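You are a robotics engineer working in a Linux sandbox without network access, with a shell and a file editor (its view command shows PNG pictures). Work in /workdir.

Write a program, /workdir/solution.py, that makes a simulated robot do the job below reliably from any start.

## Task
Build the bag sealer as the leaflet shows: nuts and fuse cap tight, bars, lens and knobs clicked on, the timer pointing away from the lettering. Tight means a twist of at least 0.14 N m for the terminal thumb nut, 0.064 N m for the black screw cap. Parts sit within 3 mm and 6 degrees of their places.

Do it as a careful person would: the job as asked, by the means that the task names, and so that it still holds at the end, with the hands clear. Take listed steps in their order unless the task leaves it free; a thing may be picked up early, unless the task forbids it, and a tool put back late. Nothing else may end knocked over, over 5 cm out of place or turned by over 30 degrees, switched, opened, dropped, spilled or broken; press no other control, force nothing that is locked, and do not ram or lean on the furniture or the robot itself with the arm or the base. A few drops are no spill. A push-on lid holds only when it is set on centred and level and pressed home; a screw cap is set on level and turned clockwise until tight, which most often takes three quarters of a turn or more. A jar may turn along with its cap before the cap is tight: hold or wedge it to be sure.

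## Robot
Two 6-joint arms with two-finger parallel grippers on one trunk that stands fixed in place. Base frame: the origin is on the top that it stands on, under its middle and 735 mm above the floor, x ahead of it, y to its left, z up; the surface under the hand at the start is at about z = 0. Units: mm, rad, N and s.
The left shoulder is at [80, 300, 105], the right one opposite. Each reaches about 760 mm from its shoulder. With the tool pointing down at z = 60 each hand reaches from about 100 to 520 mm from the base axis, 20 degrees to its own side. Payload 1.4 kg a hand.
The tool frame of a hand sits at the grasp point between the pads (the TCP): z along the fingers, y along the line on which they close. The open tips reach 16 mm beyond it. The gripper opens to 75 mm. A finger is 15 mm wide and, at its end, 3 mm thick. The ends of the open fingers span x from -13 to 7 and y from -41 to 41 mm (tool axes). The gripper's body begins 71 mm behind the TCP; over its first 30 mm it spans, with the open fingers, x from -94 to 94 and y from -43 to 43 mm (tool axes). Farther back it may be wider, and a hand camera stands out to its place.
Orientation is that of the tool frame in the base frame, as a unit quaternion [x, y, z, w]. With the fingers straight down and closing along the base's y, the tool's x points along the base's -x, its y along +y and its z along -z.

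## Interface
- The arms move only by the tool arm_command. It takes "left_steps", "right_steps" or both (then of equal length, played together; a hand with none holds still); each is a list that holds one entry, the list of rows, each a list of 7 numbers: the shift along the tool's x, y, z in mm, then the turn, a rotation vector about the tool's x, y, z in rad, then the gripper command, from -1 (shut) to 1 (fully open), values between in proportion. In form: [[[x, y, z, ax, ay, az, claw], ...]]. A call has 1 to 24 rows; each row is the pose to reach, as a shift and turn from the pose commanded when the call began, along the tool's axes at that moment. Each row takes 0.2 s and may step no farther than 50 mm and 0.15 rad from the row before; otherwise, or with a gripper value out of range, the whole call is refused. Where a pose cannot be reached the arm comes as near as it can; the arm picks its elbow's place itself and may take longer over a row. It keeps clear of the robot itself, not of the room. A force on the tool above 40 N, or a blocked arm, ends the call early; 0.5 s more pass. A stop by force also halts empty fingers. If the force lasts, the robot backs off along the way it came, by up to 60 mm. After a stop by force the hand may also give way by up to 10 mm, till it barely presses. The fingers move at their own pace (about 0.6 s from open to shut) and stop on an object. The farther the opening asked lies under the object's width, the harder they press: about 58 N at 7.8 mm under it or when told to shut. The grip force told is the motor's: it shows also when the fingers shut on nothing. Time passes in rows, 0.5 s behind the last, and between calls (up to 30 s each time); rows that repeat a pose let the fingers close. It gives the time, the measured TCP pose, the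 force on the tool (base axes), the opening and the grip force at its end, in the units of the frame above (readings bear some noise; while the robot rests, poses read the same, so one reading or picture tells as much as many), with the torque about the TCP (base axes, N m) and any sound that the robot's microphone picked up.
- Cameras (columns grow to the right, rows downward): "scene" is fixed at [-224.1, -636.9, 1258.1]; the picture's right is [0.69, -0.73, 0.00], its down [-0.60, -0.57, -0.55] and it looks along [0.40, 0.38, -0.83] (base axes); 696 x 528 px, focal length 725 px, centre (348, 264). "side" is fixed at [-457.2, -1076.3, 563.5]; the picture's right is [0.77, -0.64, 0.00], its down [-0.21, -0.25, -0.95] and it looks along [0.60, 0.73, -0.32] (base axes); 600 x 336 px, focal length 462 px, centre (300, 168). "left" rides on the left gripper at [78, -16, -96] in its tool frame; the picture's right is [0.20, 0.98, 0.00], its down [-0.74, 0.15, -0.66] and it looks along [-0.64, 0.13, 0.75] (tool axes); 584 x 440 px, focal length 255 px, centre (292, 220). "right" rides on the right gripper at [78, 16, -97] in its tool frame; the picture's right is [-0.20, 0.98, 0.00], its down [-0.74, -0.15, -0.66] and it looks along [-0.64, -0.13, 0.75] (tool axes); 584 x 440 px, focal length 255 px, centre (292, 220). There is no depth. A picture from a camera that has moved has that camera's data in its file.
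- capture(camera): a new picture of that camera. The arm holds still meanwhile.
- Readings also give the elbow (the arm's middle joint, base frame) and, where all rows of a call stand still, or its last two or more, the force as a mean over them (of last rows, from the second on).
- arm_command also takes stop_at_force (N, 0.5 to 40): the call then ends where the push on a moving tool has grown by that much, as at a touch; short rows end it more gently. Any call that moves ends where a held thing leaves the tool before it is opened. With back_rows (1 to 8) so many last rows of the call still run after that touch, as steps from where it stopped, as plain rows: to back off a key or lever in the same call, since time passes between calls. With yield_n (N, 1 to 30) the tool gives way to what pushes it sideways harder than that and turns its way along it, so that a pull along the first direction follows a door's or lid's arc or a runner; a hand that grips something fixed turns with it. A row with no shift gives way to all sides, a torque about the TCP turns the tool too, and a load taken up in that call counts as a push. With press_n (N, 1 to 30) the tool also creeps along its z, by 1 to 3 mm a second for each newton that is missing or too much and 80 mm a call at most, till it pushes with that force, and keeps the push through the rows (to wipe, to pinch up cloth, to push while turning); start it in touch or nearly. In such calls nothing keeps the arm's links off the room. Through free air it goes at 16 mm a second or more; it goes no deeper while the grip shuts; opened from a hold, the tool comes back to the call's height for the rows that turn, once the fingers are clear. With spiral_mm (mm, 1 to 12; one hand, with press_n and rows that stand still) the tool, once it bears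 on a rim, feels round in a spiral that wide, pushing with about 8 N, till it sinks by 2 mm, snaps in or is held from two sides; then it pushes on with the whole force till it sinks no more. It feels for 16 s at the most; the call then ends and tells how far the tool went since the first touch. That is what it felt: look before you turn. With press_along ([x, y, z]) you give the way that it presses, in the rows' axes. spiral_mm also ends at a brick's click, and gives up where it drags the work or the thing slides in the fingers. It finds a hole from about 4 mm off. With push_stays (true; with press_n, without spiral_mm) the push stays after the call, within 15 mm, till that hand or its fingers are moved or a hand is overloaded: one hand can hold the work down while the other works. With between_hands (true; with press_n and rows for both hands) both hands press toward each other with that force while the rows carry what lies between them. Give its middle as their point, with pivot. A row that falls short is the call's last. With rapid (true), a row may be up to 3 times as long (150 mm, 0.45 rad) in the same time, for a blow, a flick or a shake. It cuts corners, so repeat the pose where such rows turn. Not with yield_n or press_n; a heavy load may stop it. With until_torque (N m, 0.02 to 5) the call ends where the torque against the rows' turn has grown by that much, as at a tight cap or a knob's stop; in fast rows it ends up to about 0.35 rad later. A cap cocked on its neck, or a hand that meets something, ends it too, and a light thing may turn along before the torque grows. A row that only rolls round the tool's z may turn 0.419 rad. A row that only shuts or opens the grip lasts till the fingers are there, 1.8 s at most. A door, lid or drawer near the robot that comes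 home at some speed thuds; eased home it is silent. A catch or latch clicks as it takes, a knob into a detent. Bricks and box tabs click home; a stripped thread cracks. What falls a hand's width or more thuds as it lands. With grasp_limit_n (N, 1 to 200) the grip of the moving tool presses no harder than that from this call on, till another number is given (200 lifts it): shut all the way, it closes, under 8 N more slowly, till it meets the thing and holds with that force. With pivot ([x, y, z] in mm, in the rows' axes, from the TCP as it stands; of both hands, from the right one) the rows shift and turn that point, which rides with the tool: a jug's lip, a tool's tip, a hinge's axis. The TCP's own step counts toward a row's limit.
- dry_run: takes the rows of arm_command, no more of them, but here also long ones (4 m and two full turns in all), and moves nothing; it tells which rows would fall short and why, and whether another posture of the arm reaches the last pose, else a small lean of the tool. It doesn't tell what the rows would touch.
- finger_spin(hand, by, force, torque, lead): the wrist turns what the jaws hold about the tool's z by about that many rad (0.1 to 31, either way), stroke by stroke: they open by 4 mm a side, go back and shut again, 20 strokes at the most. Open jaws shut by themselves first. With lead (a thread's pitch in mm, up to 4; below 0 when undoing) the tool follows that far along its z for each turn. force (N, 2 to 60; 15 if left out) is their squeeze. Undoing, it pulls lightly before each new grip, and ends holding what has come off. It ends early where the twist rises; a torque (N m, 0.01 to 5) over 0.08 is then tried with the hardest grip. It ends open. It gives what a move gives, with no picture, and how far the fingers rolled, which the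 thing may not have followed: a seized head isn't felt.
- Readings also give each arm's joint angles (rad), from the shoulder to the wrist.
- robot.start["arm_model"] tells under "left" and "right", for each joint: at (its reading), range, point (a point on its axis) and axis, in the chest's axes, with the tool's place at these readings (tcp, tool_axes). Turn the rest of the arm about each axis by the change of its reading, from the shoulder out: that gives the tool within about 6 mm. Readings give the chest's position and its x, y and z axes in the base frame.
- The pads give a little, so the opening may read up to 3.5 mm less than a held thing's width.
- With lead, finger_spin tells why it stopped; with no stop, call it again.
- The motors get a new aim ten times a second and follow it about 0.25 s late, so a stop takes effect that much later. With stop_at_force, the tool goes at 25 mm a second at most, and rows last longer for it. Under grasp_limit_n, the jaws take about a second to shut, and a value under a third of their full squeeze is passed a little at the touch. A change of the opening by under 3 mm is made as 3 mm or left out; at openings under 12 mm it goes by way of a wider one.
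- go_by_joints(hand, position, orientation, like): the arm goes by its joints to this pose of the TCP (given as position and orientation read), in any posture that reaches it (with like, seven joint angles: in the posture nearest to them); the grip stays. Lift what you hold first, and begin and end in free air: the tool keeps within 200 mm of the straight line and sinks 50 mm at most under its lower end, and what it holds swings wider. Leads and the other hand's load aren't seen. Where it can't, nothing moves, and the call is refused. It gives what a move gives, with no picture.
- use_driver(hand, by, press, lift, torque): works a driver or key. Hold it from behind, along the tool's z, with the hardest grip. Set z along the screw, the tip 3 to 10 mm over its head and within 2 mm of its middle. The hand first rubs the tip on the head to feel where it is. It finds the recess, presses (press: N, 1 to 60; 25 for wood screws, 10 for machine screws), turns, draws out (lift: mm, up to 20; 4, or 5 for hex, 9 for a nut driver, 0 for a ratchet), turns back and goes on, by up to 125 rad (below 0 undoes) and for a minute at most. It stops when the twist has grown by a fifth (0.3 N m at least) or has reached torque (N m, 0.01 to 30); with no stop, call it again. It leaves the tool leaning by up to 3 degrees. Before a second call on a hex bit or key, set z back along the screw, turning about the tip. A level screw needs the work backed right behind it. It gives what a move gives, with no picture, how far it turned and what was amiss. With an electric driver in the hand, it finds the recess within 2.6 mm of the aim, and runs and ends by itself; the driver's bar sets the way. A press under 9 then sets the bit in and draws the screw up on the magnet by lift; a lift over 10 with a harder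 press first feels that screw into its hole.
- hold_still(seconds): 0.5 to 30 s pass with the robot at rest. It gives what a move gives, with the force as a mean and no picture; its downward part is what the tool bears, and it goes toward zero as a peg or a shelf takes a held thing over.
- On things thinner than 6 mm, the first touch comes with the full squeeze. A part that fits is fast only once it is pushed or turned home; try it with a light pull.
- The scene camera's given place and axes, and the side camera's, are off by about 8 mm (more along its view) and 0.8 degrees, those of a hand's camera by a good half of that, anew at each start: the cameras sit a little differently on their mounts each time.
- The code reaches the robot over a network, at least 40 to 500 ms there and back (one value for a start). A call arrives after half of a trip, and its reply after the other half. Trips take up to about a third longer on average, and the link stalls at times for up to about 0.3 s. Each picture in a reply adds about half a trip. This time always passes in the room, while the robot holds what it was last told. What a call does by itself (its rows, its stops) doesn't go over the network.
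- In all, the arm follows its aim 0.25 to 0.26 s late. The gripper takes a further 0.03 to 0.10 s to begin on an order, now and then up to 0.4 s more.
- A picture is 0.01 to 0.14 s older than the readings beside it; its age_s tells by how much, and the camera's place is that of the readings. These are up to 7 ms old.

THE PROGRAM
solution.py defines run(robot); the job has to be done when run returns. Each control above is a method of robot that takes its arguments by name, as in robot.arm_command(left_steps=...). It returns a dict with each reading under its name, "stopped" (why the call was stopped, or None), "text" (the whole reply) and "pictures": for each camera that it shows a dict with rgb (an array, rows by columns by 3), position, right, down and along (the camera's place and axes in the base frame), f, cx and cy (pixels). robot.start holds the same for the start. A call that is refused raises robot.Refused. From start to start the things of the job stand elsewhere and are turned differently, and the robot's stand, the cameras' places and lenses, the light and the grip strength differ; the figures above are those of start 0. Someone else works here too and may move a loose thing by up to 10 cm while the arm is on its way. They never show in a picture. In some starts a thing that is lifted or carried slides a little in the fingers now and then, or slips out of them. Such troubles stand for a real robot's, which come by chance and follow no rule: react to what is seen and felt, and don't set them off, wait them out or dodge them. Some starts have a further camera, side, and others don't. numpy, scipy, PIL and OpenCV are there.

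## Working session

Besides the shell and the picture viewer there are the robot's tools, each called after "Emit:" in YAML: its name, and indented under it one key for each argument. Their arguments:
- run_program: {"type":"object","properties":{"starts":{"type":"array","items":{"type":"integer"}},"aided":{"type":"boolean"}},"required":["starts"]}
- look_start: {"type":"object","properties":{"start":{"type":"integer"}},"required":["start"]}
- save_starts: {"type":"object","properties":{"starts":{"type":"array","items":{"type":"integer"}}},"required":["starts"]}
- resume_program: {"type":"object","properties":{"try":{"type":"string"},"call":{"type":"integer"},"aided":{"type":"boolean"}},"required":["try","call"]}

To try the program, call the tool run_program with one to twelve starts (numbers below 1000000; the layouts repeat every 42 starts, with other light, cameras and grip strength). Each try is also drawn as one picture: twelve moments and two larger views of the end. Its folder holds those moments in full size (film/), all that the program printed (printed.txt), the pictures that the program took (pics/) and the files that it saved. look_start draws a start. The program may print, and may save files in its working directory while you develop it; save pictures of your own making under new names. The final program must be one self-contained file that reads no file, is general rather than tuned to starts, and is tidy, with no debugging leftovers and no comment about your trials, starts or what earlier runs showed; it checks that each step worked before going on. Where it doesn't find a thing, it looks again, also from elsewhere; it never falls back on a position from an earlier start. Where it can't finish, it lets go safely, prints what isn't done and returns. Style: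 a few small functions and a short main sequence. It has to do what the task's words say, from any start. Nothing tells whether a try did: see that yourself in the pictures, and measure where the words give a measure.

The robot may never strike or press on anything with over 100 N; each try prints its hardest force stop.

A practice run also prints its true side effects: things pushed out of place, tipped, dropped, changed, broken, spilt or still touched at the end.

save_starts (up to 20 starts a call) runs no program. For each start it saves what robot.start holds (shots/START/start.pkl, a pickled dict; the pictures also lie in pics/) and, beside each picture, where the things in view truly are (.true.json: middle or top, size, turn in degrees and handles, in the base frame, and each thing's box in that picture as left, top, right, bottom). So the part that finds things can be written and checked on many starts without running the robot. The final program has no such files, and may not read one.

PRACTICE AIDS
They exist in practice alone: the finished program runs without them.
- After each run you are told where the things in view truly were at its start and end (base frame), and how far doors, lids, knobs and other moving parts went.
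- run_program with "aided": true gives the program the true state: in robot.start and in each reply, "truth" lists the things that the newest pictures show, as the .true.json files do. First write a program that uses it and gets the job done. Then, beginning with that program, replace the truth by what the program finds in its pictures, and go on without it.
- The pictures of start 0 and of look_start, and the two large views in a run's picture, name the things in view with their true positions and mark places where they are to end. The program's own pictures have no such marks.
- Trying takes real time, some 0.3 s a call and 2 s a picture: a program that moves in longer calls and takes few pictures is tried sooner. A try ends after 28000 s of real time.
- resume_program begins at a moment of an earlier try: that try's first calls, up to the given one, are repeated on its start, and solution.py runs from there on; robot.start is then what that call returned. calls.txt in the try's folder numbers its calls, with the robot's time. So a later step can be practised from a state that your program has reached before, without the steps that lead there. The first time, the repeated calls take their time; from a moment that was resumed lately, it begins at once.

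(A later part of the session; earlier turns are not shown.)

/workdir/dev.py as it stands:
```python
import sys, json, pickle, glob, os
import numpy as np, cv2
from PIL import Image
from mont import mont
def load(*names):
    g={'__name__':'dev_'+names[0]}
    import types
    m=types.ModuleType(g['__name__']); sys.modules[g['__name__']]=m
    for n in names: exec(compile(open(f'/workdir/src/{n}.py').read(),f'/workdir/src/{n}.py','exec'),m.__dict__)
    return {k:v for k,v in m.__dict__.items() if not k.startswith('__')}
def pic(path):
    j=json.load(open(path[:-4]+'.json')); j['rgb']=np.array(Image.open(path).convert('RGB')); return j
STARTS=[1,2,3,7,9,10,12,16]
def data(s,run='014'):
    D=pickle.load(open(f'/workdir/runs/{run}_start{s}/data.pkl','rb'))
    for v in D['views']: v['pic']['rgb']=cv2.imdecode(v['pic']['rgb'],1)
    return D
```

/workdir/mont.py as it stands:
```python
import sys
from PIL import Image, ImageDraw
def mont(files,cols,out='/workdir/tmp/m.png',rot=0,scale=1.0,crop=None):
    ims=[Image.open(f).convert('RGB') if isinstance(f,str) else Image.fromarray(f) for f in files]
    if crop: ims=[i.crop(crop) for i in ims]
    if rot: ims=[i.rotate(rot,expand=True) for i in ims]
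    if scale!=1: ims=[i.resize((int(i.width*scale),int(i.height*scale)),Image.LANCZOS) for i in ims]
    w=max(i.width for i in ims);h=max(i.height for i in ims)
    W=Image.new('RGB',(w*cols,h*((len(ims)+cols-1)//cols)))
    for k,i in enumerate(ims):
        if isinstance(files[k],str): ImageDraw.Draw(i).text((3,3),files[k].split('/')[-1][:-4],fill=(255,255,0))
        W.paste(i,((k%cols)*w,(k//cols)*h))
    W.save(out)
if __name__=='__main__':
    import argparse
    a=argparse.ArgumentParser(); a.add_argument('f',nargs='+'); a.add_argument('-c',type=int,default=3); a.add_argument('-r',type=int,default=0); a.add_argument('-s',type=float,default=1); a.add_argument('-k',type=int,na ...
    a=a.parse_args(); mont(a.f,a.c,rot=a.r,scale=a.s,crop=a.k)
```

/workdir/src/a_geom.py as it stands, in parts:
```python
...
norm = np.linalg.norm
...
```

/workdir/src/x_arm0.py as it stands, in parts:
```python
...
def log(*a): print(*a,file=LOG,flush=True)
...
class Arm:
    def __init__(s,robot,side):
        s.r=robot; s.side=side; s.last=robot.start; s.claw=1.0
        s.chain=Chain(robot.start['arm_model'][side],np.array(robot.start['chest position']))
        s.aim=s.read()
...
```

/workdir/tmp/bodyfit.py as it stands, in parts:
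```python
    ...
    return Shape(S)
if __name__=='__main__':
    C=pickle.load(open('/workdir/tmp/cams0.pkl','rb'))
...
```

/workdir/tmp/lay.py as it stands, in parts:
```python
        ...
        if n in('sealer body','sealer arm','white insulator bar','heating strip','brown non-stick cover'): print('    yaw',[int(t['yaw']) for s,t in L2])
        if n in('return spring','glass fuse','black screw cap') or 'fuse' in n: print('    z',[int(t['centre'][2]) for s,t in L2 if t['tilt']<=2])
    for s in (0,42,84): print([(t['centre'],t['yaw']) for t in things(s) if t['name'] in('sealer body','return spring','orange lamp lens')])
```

View /workdir/tmp/m.png

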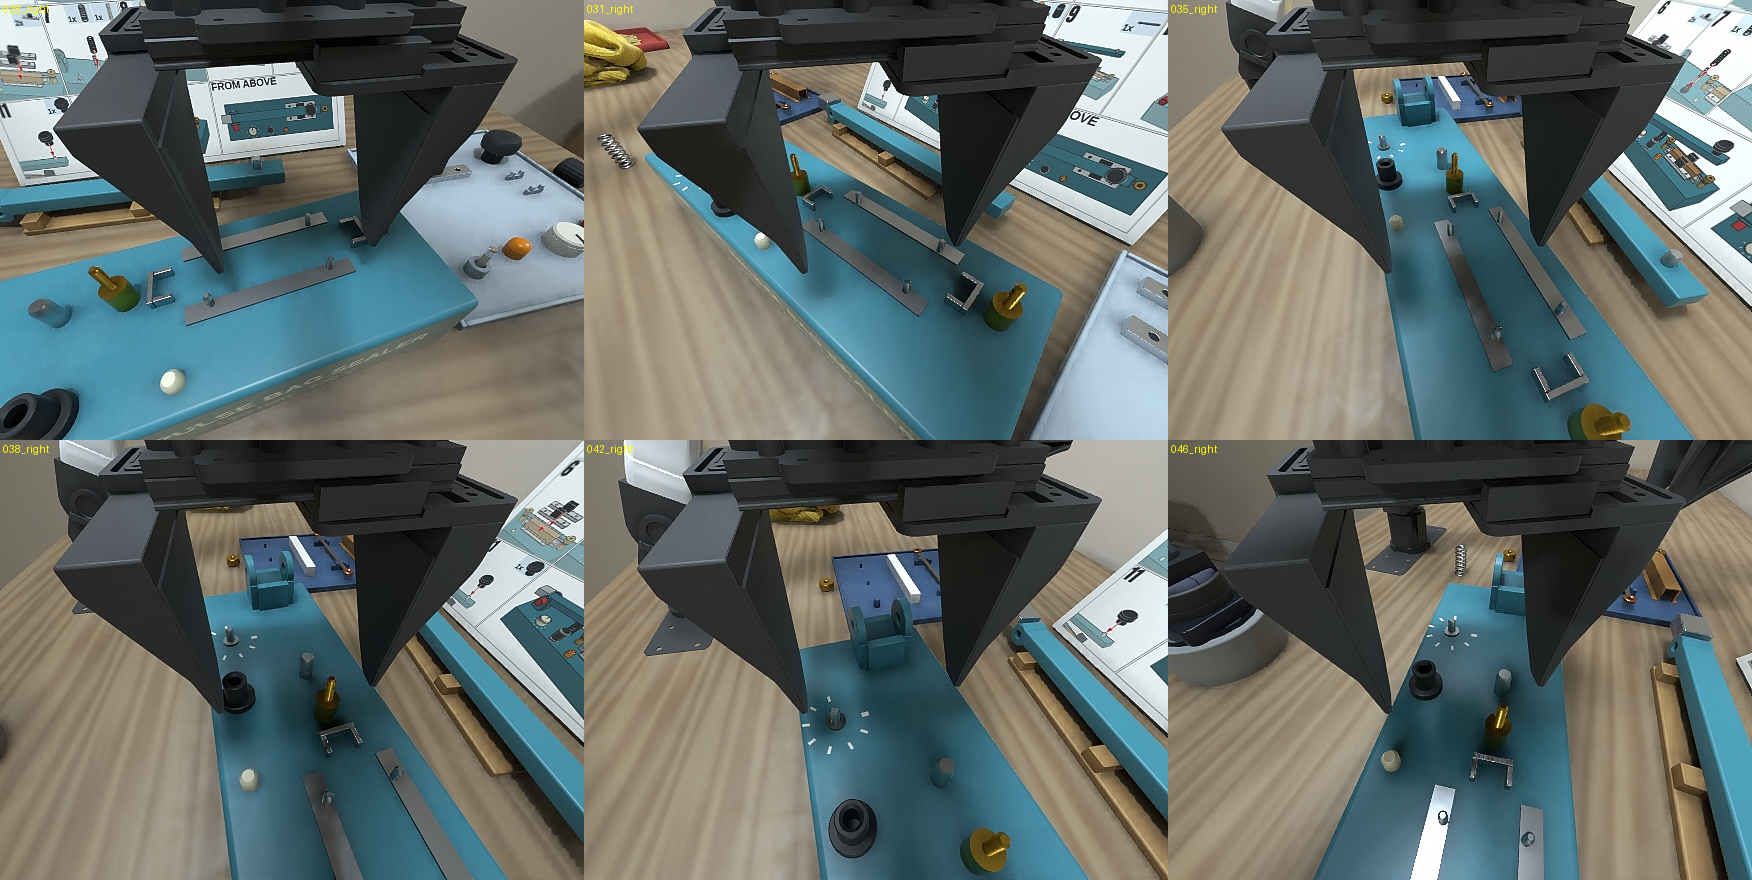

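```bash
cd /workdir; cat > tmp/crops.py <<'E'
import sys; sys.path.insert(0,'/workdir')
from dev import *
def crops(name,starts,half,scale,maxn=24):
    out=[]
    for s in starts:
        D=data(s)
        for i,v in enumerate(D['views']):
            if v['tag']!=name: continue
            p=v['pic']; best=None
            for t in v['truth']:
                if t['name']!=name: continue
                d=np.array(t['centre'])-p['position']; z=d@p['along']
                u=p['cx']+p['f']*(d@p['right'])/z; w=p['cy']+p['f']*(d@p['down'])/z
                dist=np.linalg.norm(np.array(t['centre'][:2])-v['read'][:2,3])
                if best is None or dist<best[0]: best=(dist,u,w,t)
            if best is None: continue
            u,w=int(best[1]),int(best[2])
            im=np.pad(p['rgb'],((200,200),(200,200),(0,0)))[w+200-half[1]:w+200+half[1],u+200-half[0]:u+200+half[0]]
            im=cv2.resize(np.ascontiguousarray(im[::-1,::-1]),None,fx=scale,fy=scale,interpolation=cv2.INTER_CUBIC)
            cv2.putText(im,'%d/%d'%(s,i),(2,12),0,.45,(255,255,0))
            out.append(im)
    return out[:maxn]
if __name__=='__main__':
    ims=[]
    for n in ['red hinge pin','black push knob','black screw cap','orange lamp lens','white timer knob','fuse','terminal thumb nut','return spring']:
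        ims+=crops(n,[1,9,10,12],(50,50),2.2,8)
    mont(ims,8)
E
python tmp/crops.py
```

```text
(no output)
```

View /workdir/tmp/m.png

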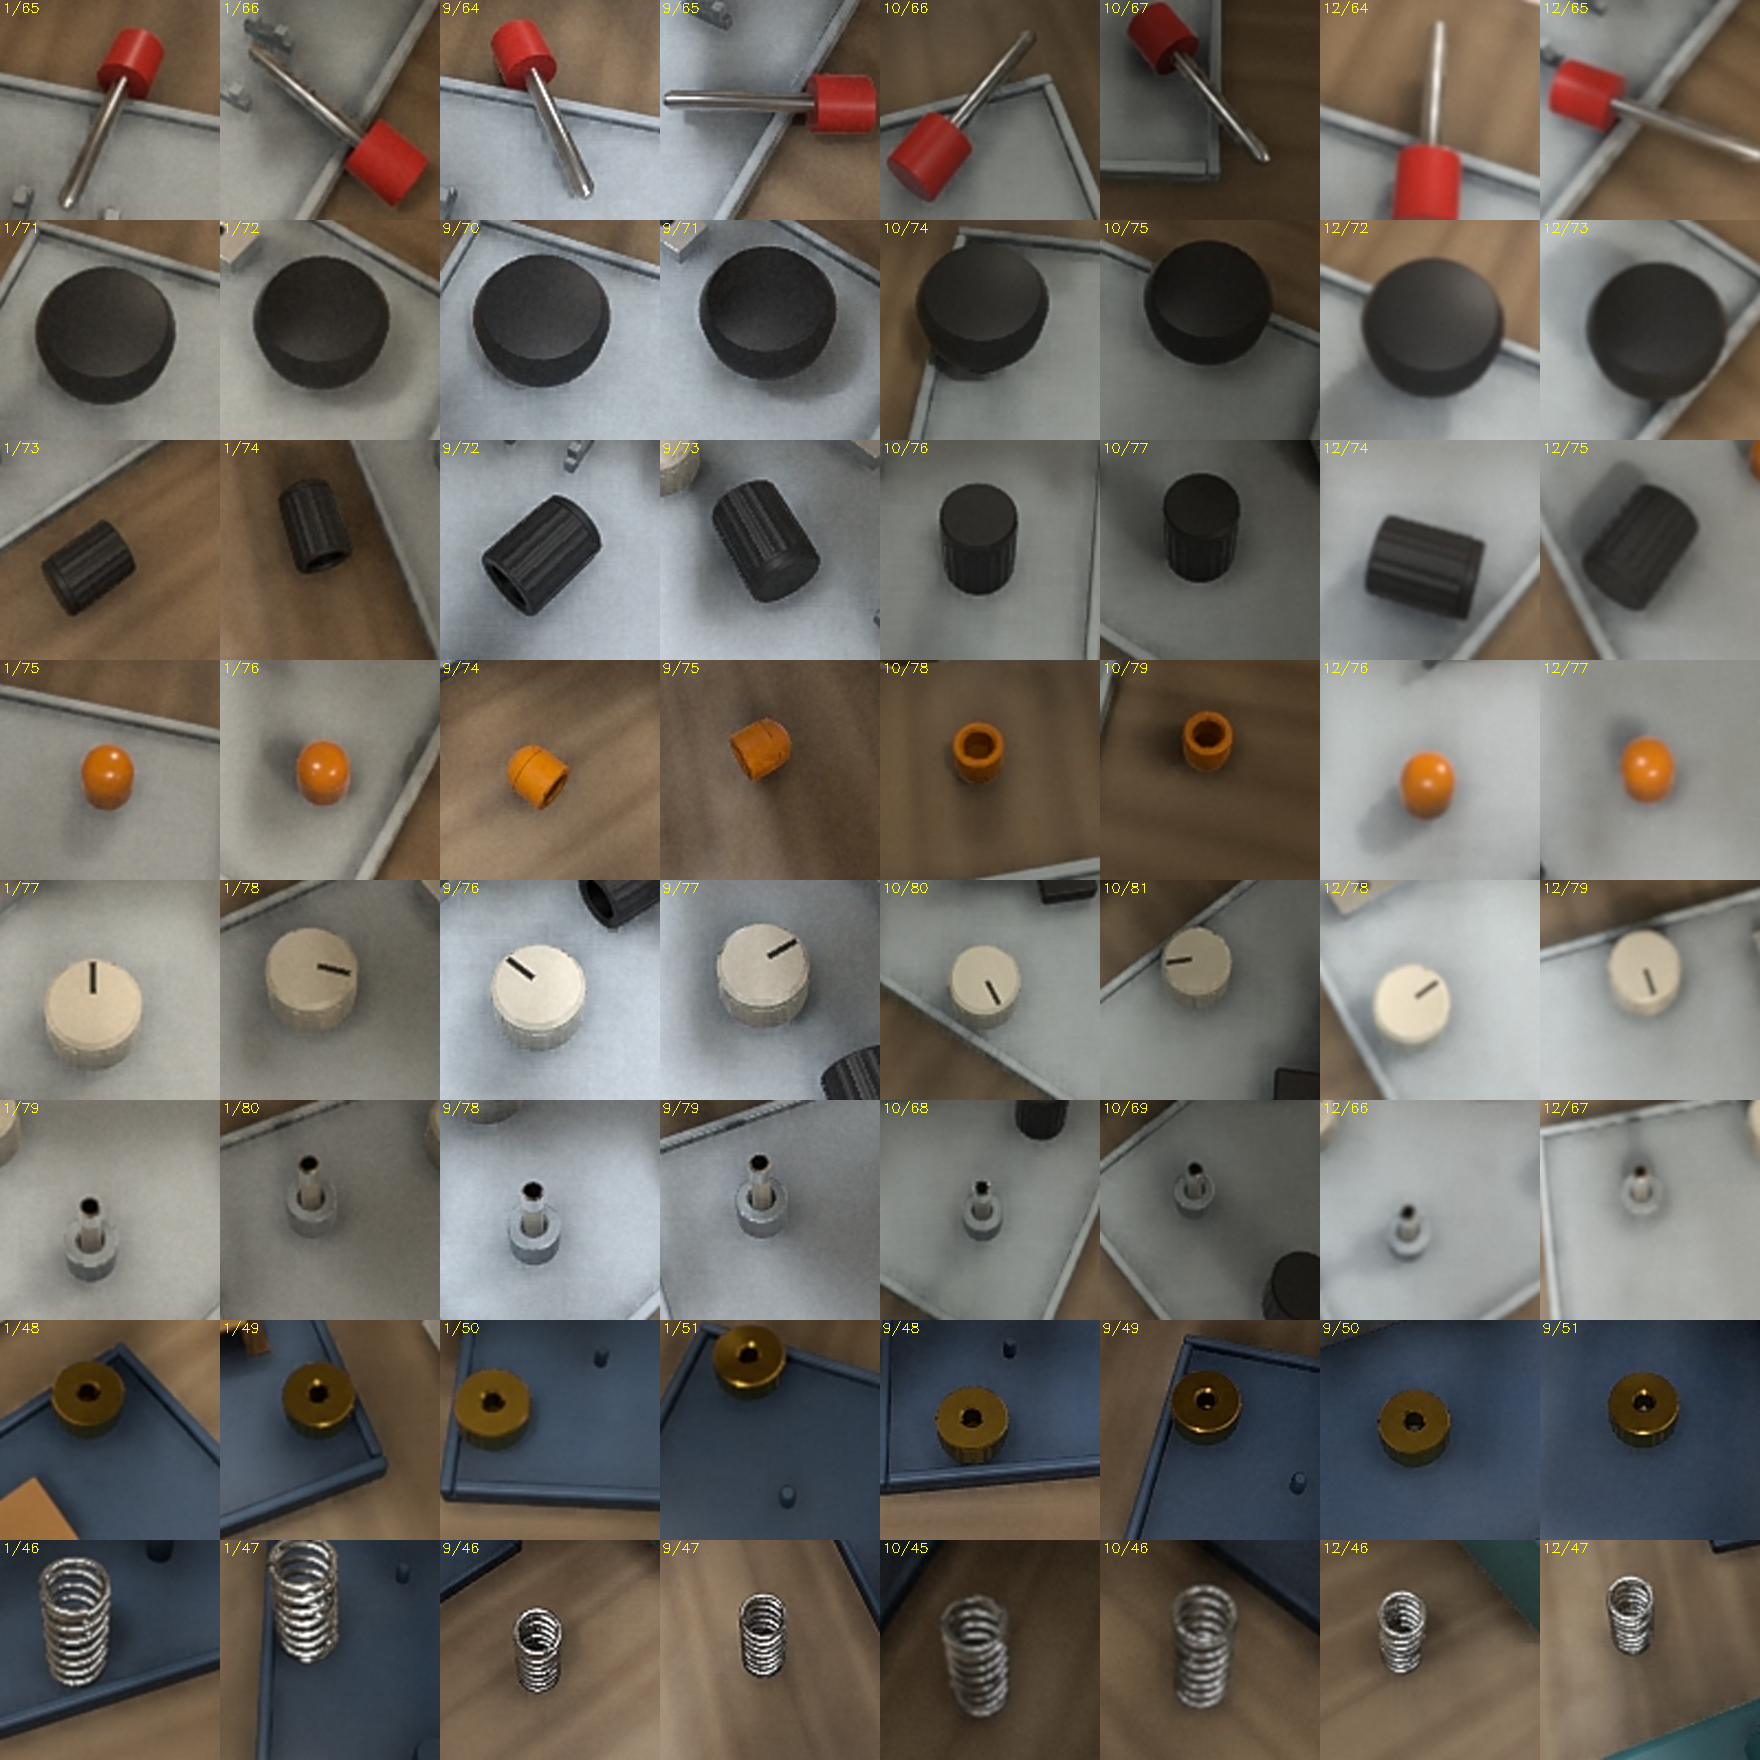

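```bash
cd /workdir; python - <<'E'
import sys; sys.path.insert(0,'tmp')
from crops import *
ims=[]
for n in ['white insulator bar','heating strip','brown non-stick cover']: ims+=crops(n,[9,12],(130,110),1.7,4)
ims+=crops('clamp bar',[9,10],(130,110),1.7,8)[2:6]
mont(ims,4)
E
```

```text
(no output)
```

View /workdir/tmp/m.png

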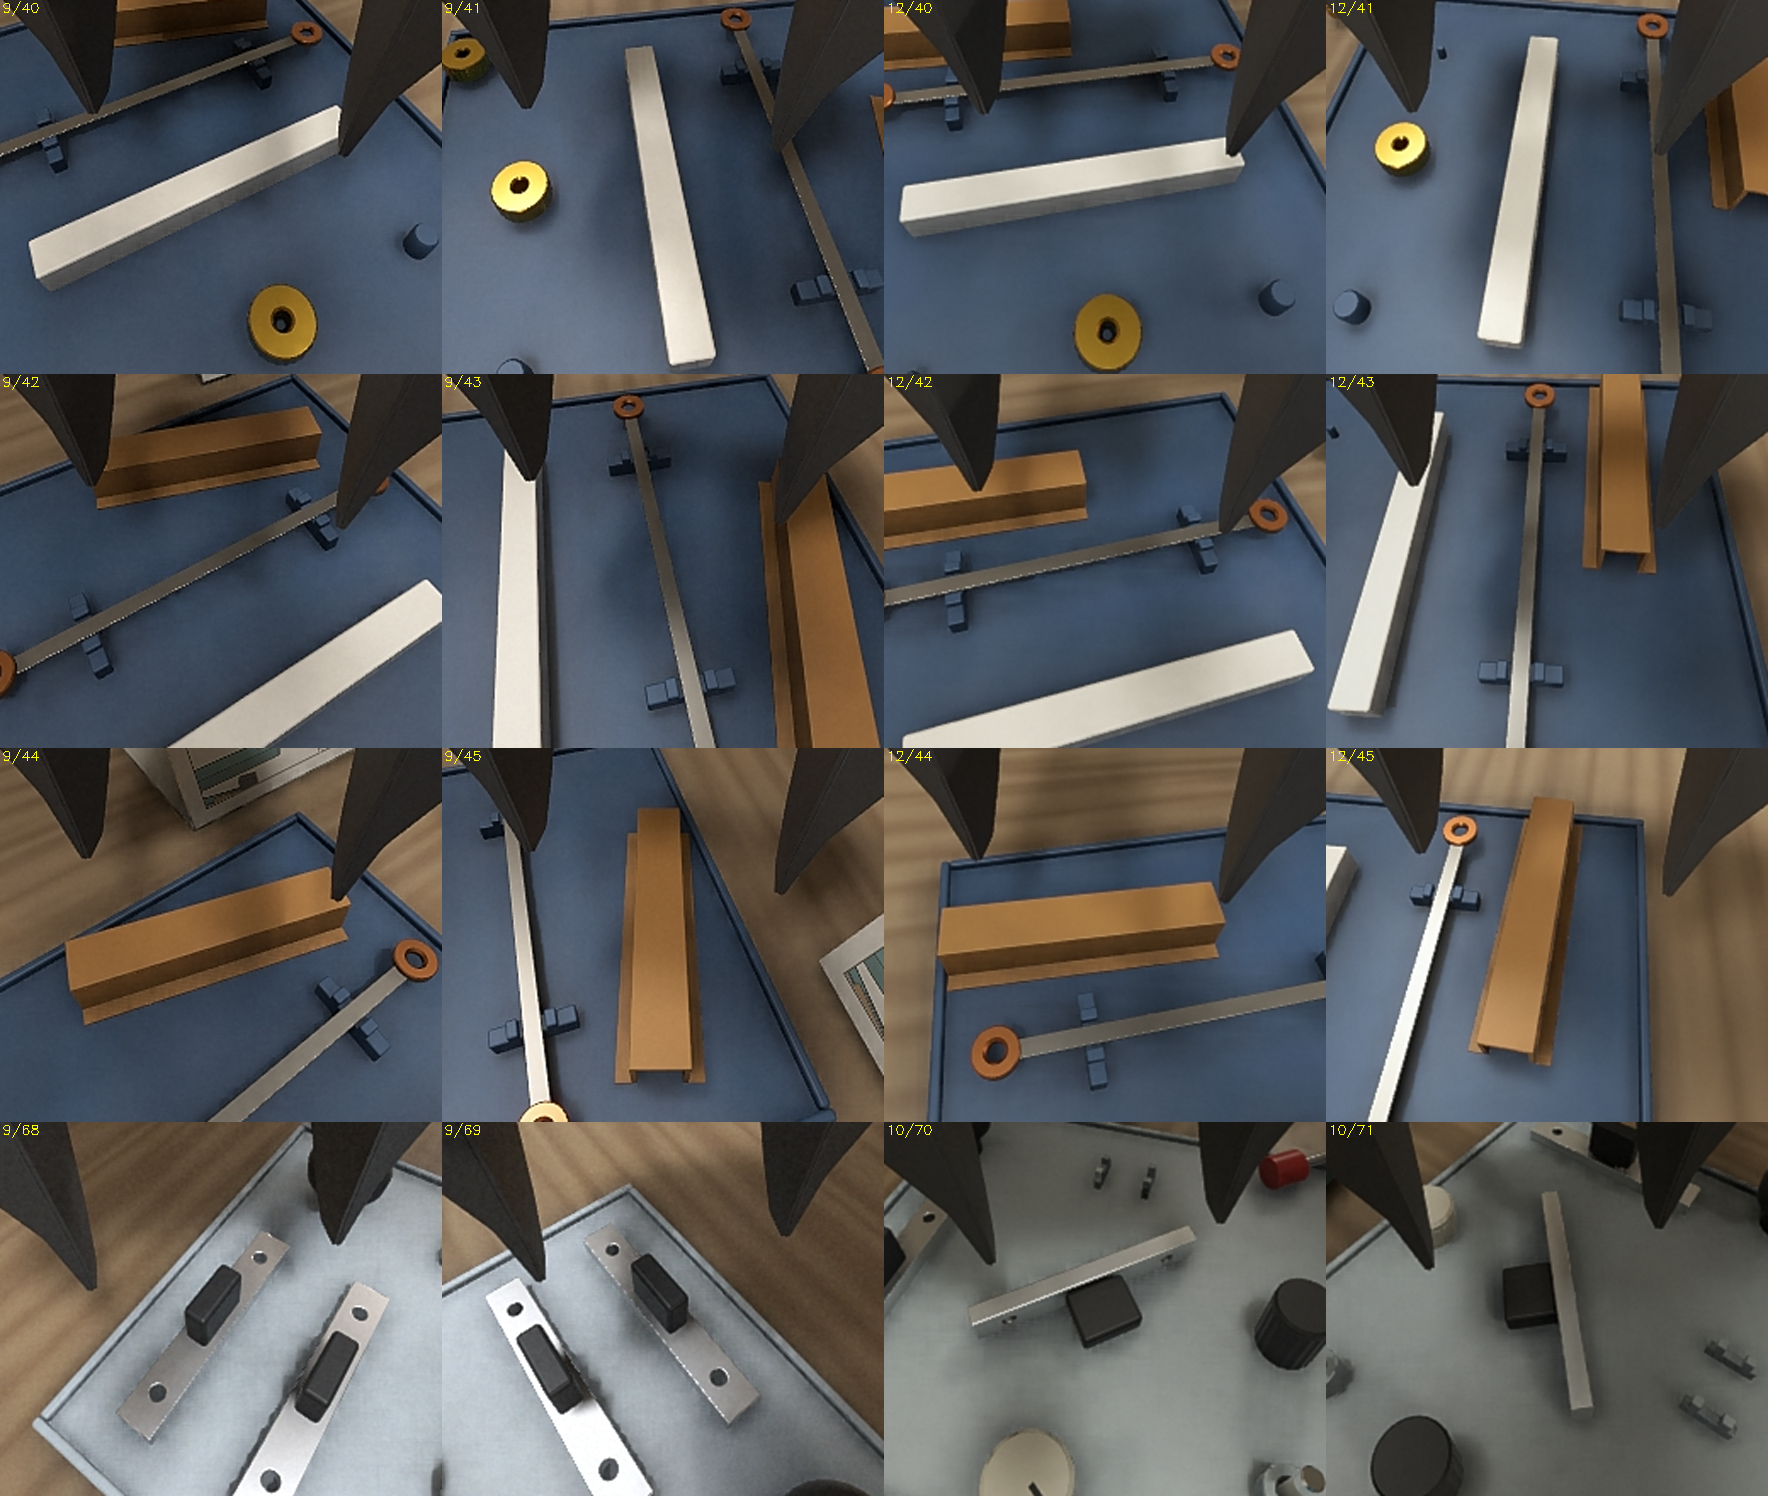

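```bash
cd /workdir; python - <<'E'
from dev import *
D=data(9)
ims=[v['pic']['rgb'][::-1,::-1][150:].copy() for v in D['views'] if v['tag']=='sealer arm']
print(len(ims))
ims=[cv2.resize(i,None,fx=1.5,fy=1.5,interpolation=cv2.INTER_CUBIC) for i in ims]
mont(ims[:8],2)
E
ls runs/00[5-9]*/pics | head -80 | tr '\n' ' '
```

```text
8
runs/005_start0/pics: 000_left.json 000_left.png 000_right.json 000_right.png 000_scene.json 000_scene.png 000_side.json 000_side.png 003_right.json 003_right.png 005_right.json 005_right.png 007_right.json 007_right.png 009_right.json 009_right.png 012_right.json 012_right.png 014_right.json 014_right.png 016_right.json 016_right.png  runs/006_start0/pics: 000_left.json 000_left.png 000_right.json 000_right.png 000_scene.json 000_scene.png 000_side.json 000_side.png 003_right.json 003_right.png 005_right.json 005_right.png 008_right.json 008_right.png 010_right.json 010_right.png 012_right.json 012_right.png 014_right.json 014_right.png 016_right.json 016_right.png 019_right.json 019_right.png 020_scene.json 020_scene.png  runs/007_start0/pics: 000_left.json 000_left.png 000_right.json 000_right.png 000_scene.json 000_scene.png 000_side.json 000_side.png  runs/008_start0/pics: 000_left.json 000_left.png 000_right.json 000_right.png 000_scene.json 000_scene.png 000_side.json 000_side.png  runs/008_start5/pics: 000_left.json 000_left.png 000_right.json 000_right.png 000_scene.json 000_scene.png 000_side.json 
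```

View /workdir/tmp/m.png

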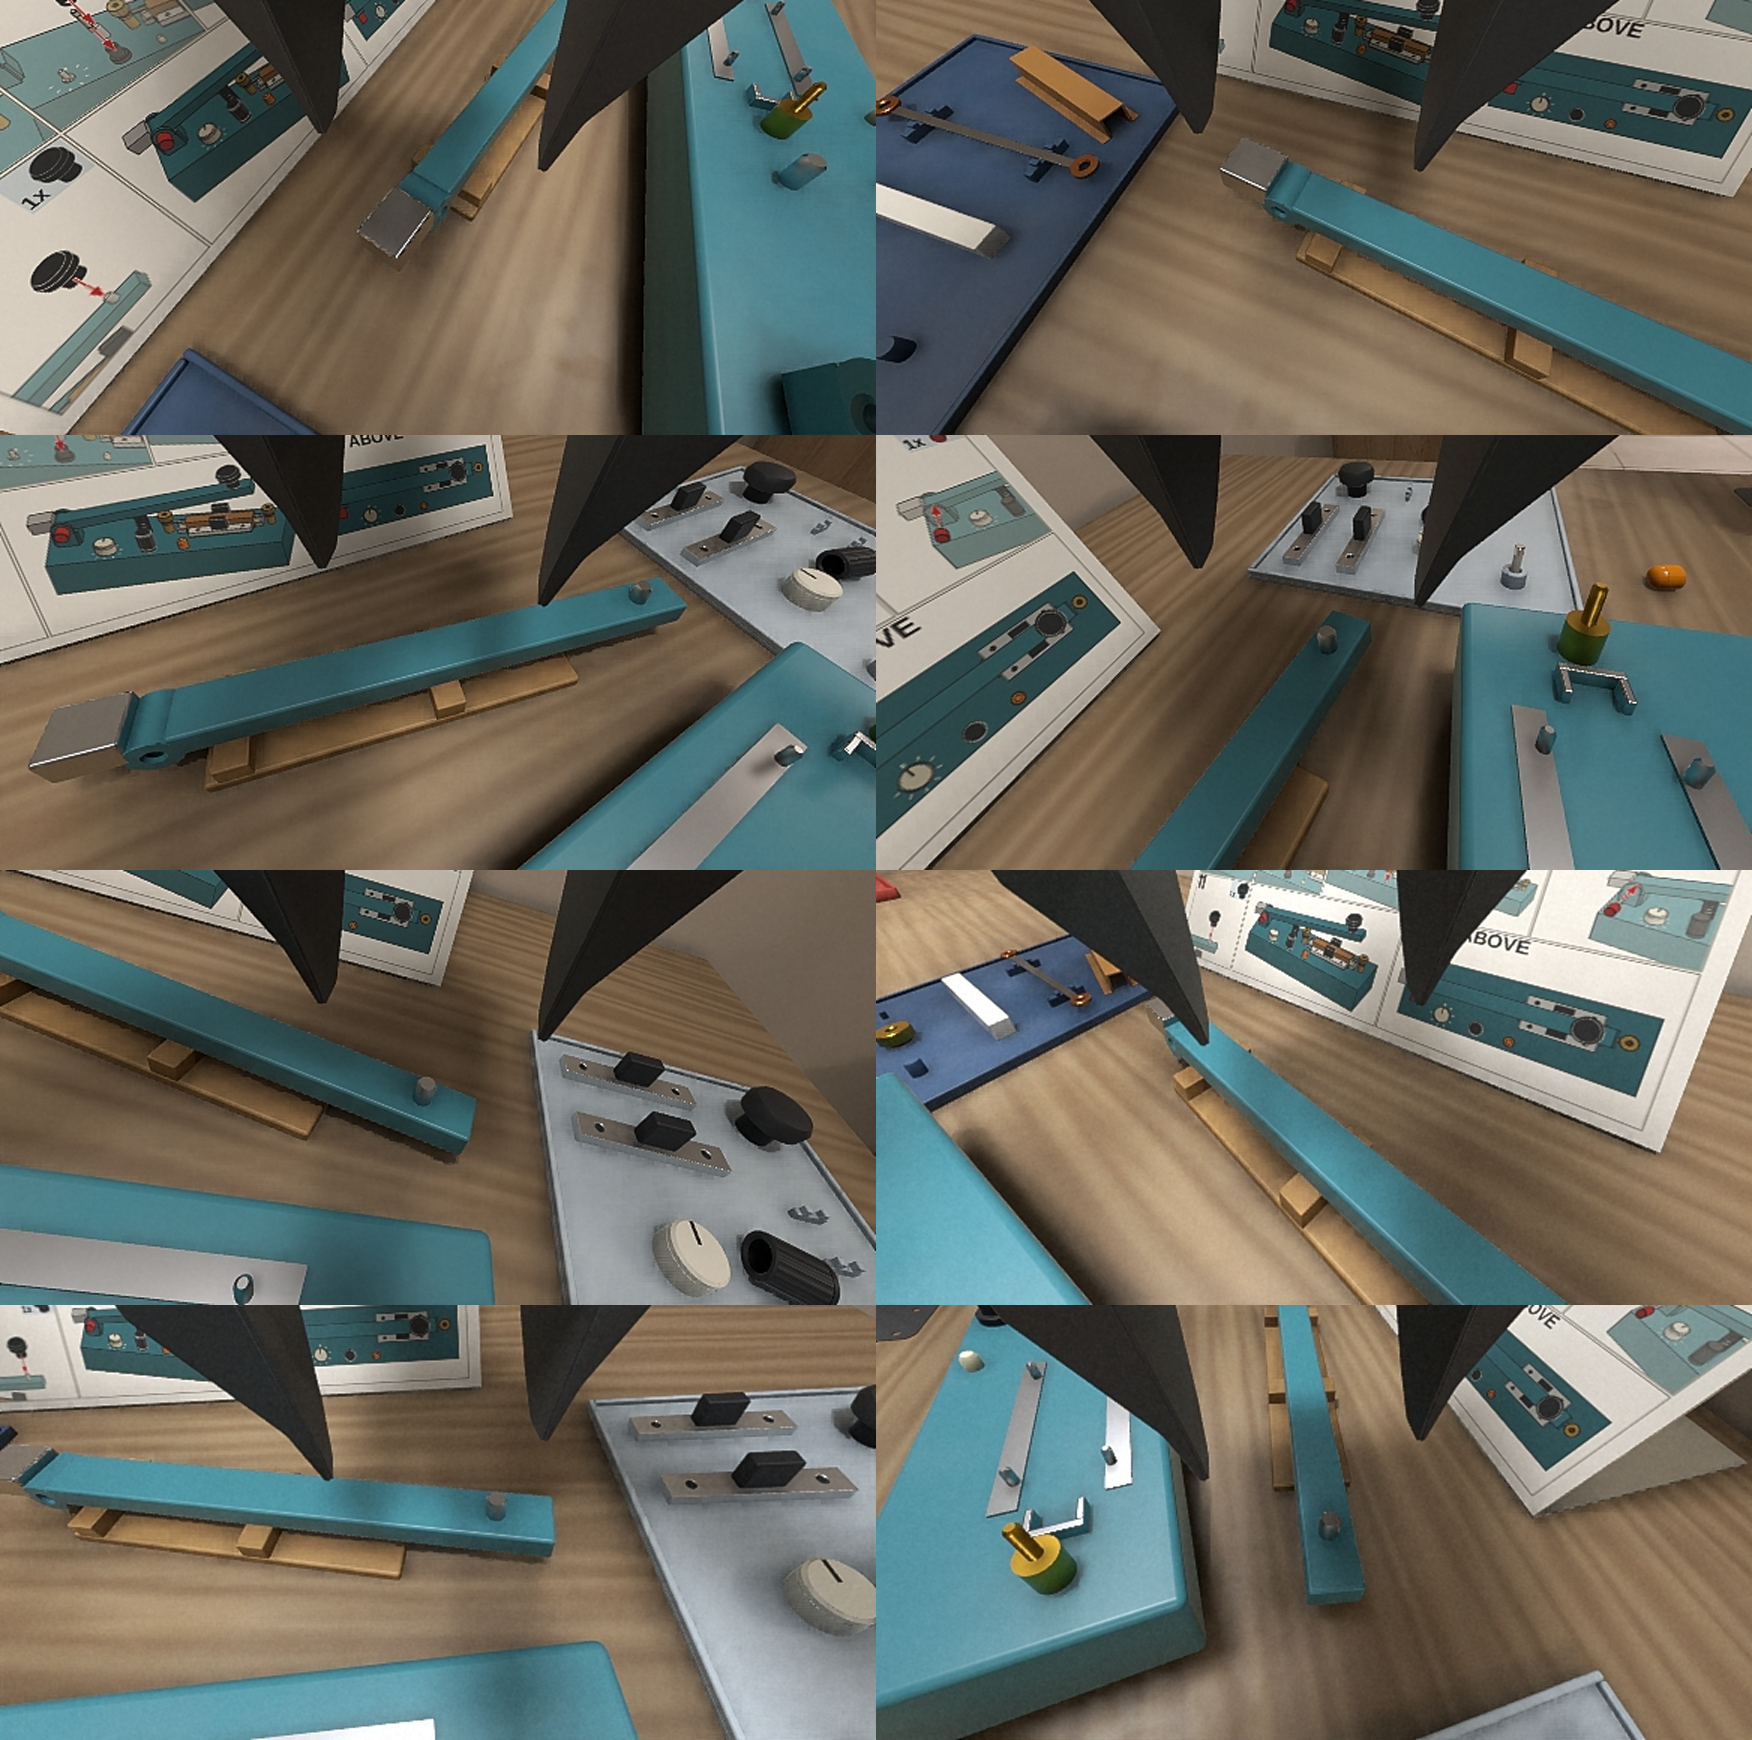

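```bash
cd /workdir; cat > tmp/col0.py <<'E'
import sys; sys.path.insert(0,'/workdir')
from dev import *
# colours at the projected truth tops, white-balanced by wood
def woodgain(rgbs):
    px=np.vstack([r[:200:4,::4].reshape(-1,3) for r in rgbs]).astype(float)
    v=np.log(px+12); a=v[:,0]-v[:,1]; b=v[:,2]-v[:,1]
    m=(a>.08)&(a<.4)&(b>-.5)&(b<-.1)
    return np.median(px[m],0)
for s in STARTS:
    D=data(s)
    for side in('left','right'):
        V=[v for v in D['views'] if v['side']==side]
        w=[woodgain([v['pic']['rgb']]) for v in V[:15]]
        print(s,side,woodgain([v['pic']['rgb'] for v in V[:15]]),np.round(np.array(w)[:,1]).astype(int), V[0]['pic']['f'])
E
python tmp/col0.py; python - <<'E'
import sys; sys.path.insert(0,'/workdir')
from dev import *
ims=[]
for side in ('right','left'):
    for k in range(5):
        p,r=pickle.load(open(f'/workdir/runs/011_start0/f{k}_{side}.pkl','rb'))
        ims.append(p['rgb'][::-1,::-1].copy())
mont([ims[i] for i in (0,2,3,5,7,8)],3)
E
```

```text
1 left [128. 105.  78.] [ 95 109 117 128 114 126 117 108  94  93  87 102  94 105 122] 254.9
1 right [124.  97.  69.] [ 84  85  90 106  97 140 106  99  83  87 103 102  91 102 104] 254.9
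2 left [171. 145. 115.] [144 130 148 128 141 146 145 156 150 168 162 155 141 140 154] 254.9
2 right [144. 121.  97.] [128 114 109 115  89 106 121 127 130 148 155 146 132 130  96] 254.9
3 left [130. 106.  77.] [ 92  96 101 112 101 140 121 103  96 113 109 125  83  94 114] 254.9
3 right [149. 119.  83.] [104 121 111 125 112 125 137 110 111 160 133 137 112 104 121] 254.9
7 left [117.  95.  75.] [ 98  88  98 101 100  99  93  92  91  99  82  92  95  99  99] 254.9
7 right [113.  96.  79.] [ 83 101  64  78 109  97  99  92 102  89  98 100 107  96 103] 254.9
9 left [130. 106.  81.] [109 101 107 113 107 122 114 113  93 114  89 103  96 103 116] 254.9
9 right [133. 110.  86.] [ 87  97 102  99 111 113 112  98 110 129 136 125 114 113 116] 254.9
10 left [109.  89.  66.] [ 95  91  96  83 106  92  88  87  82  81  80  77  81  95  89] 254.9
10 right [101.  82.  59.] [88 76 82 88 72 83 70 73 70 80 87 88 96 83 81] 254.9
12 left [122. 102.  79.] [102  96 121 128 117 110 102  97  99 101  81  92  94  95 118] 254.9
12 right [139. 113.  86.] [110 106 112 130 111 169 112 102 109 110 113 108 117 109 125] 254.9
16 left [126. 106.  83.] [113 108 104 117 107 107 105 116  94  93  96 119  93 107 116] 254.9
16 right [128. 103.  76.] [ 94 105 104 119 104 174 102  99 100  91  94 106 110  97 119] 254.9
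```

View /workdir/tmp/m.png

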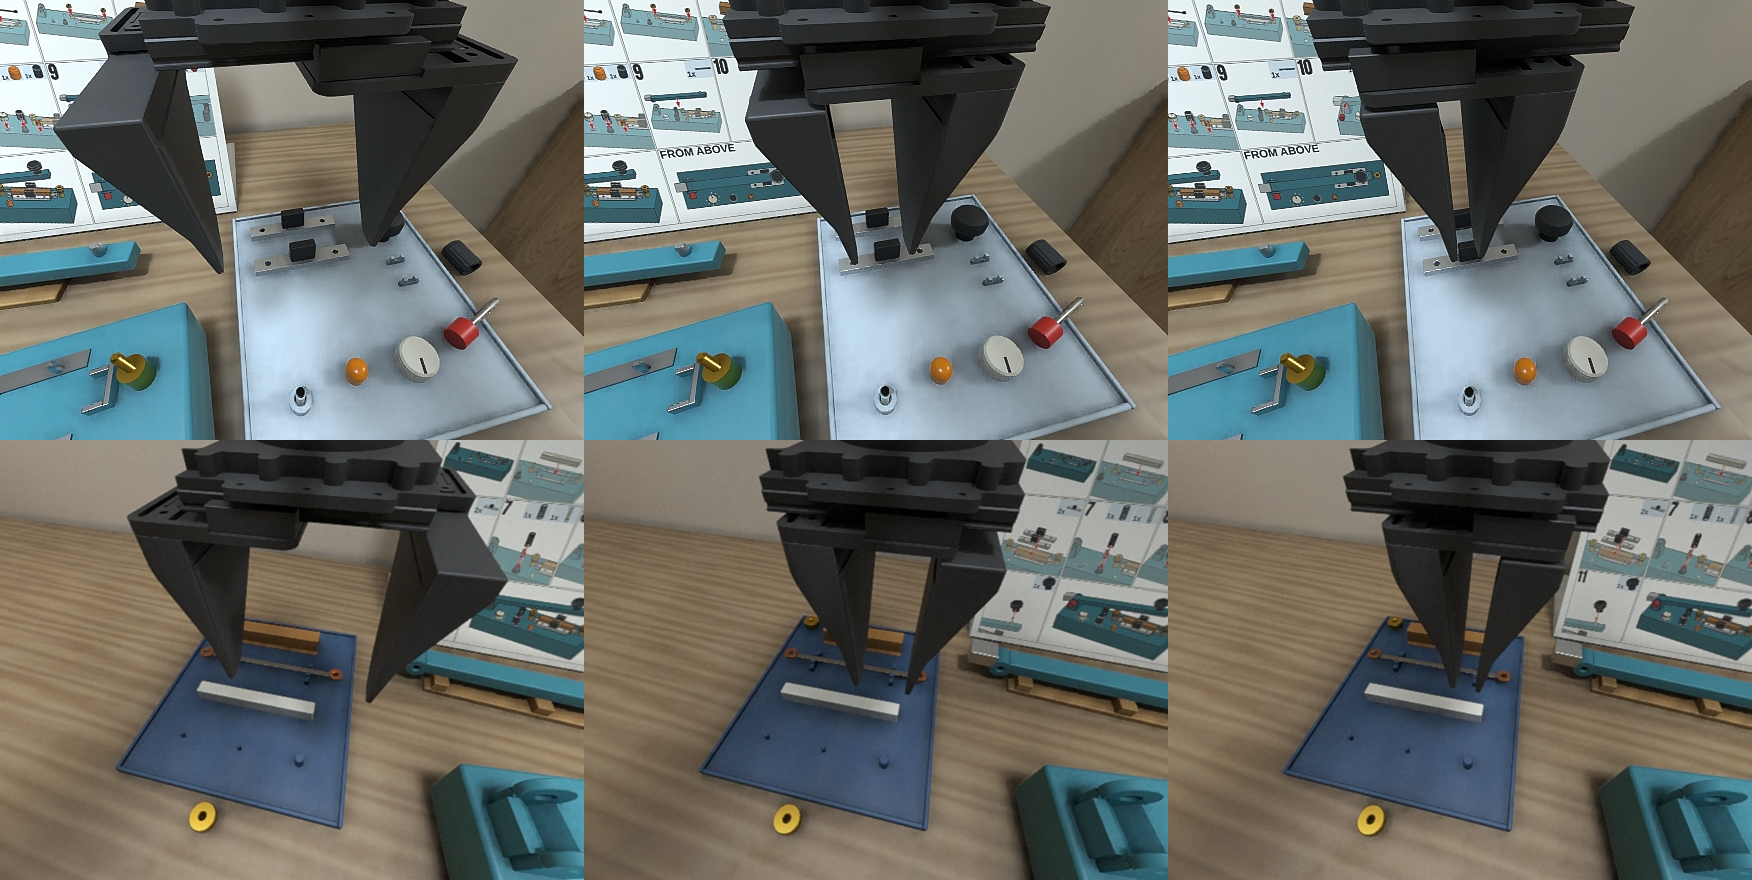

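```bash
cd /workdir; ls runs/011_start0/*.pkl | tr '\n' ' '; python - <<'E'
import sys; sys.path.insert(0,'/workdir')
from dev import *
ims=[]
for k in range(7):
    for side in ('right','left'):
        f=f'/workdir/runs/011_start0/g{k}_{side}.pkl'
        if not os.path.exists(f): continue
        p,r=pickle.load(open(f,'rb'))
        im=p['rgb'][::-1,::-1].copy(); cv2.putText(im,f'g{k}{side}',(2,12),0,.45,(255,255,0)); ims.append(im)
print(len(ims))
mont(ims[:9],3)
E
```

```text
runs/011_start0/f0_left.pkl runs/011_start0/f0_right.pkl runs/011_start0/f1_left.pkl runs/011_start0/f1_right.pkl runs/011_start0/f2_left.pkl runs/011_start0/f2_right.pkl runs/011_start0/f3_left.pkl runs/011_start0/f3_right.pkl runs/011_start0/f4_left.pkl runs/011_start0/f4_right.pkl runs/011_start0/g0_right.pkl runs/011_start0/g1_right.pkl runs/011_start0/g2_right.pkl runs/011_start0/g3_right.pkl runs/011_start0/g4_right.pkl runs/011_start0/g5_right.pkl runs/011_start0/g6_right.pkl 7
```

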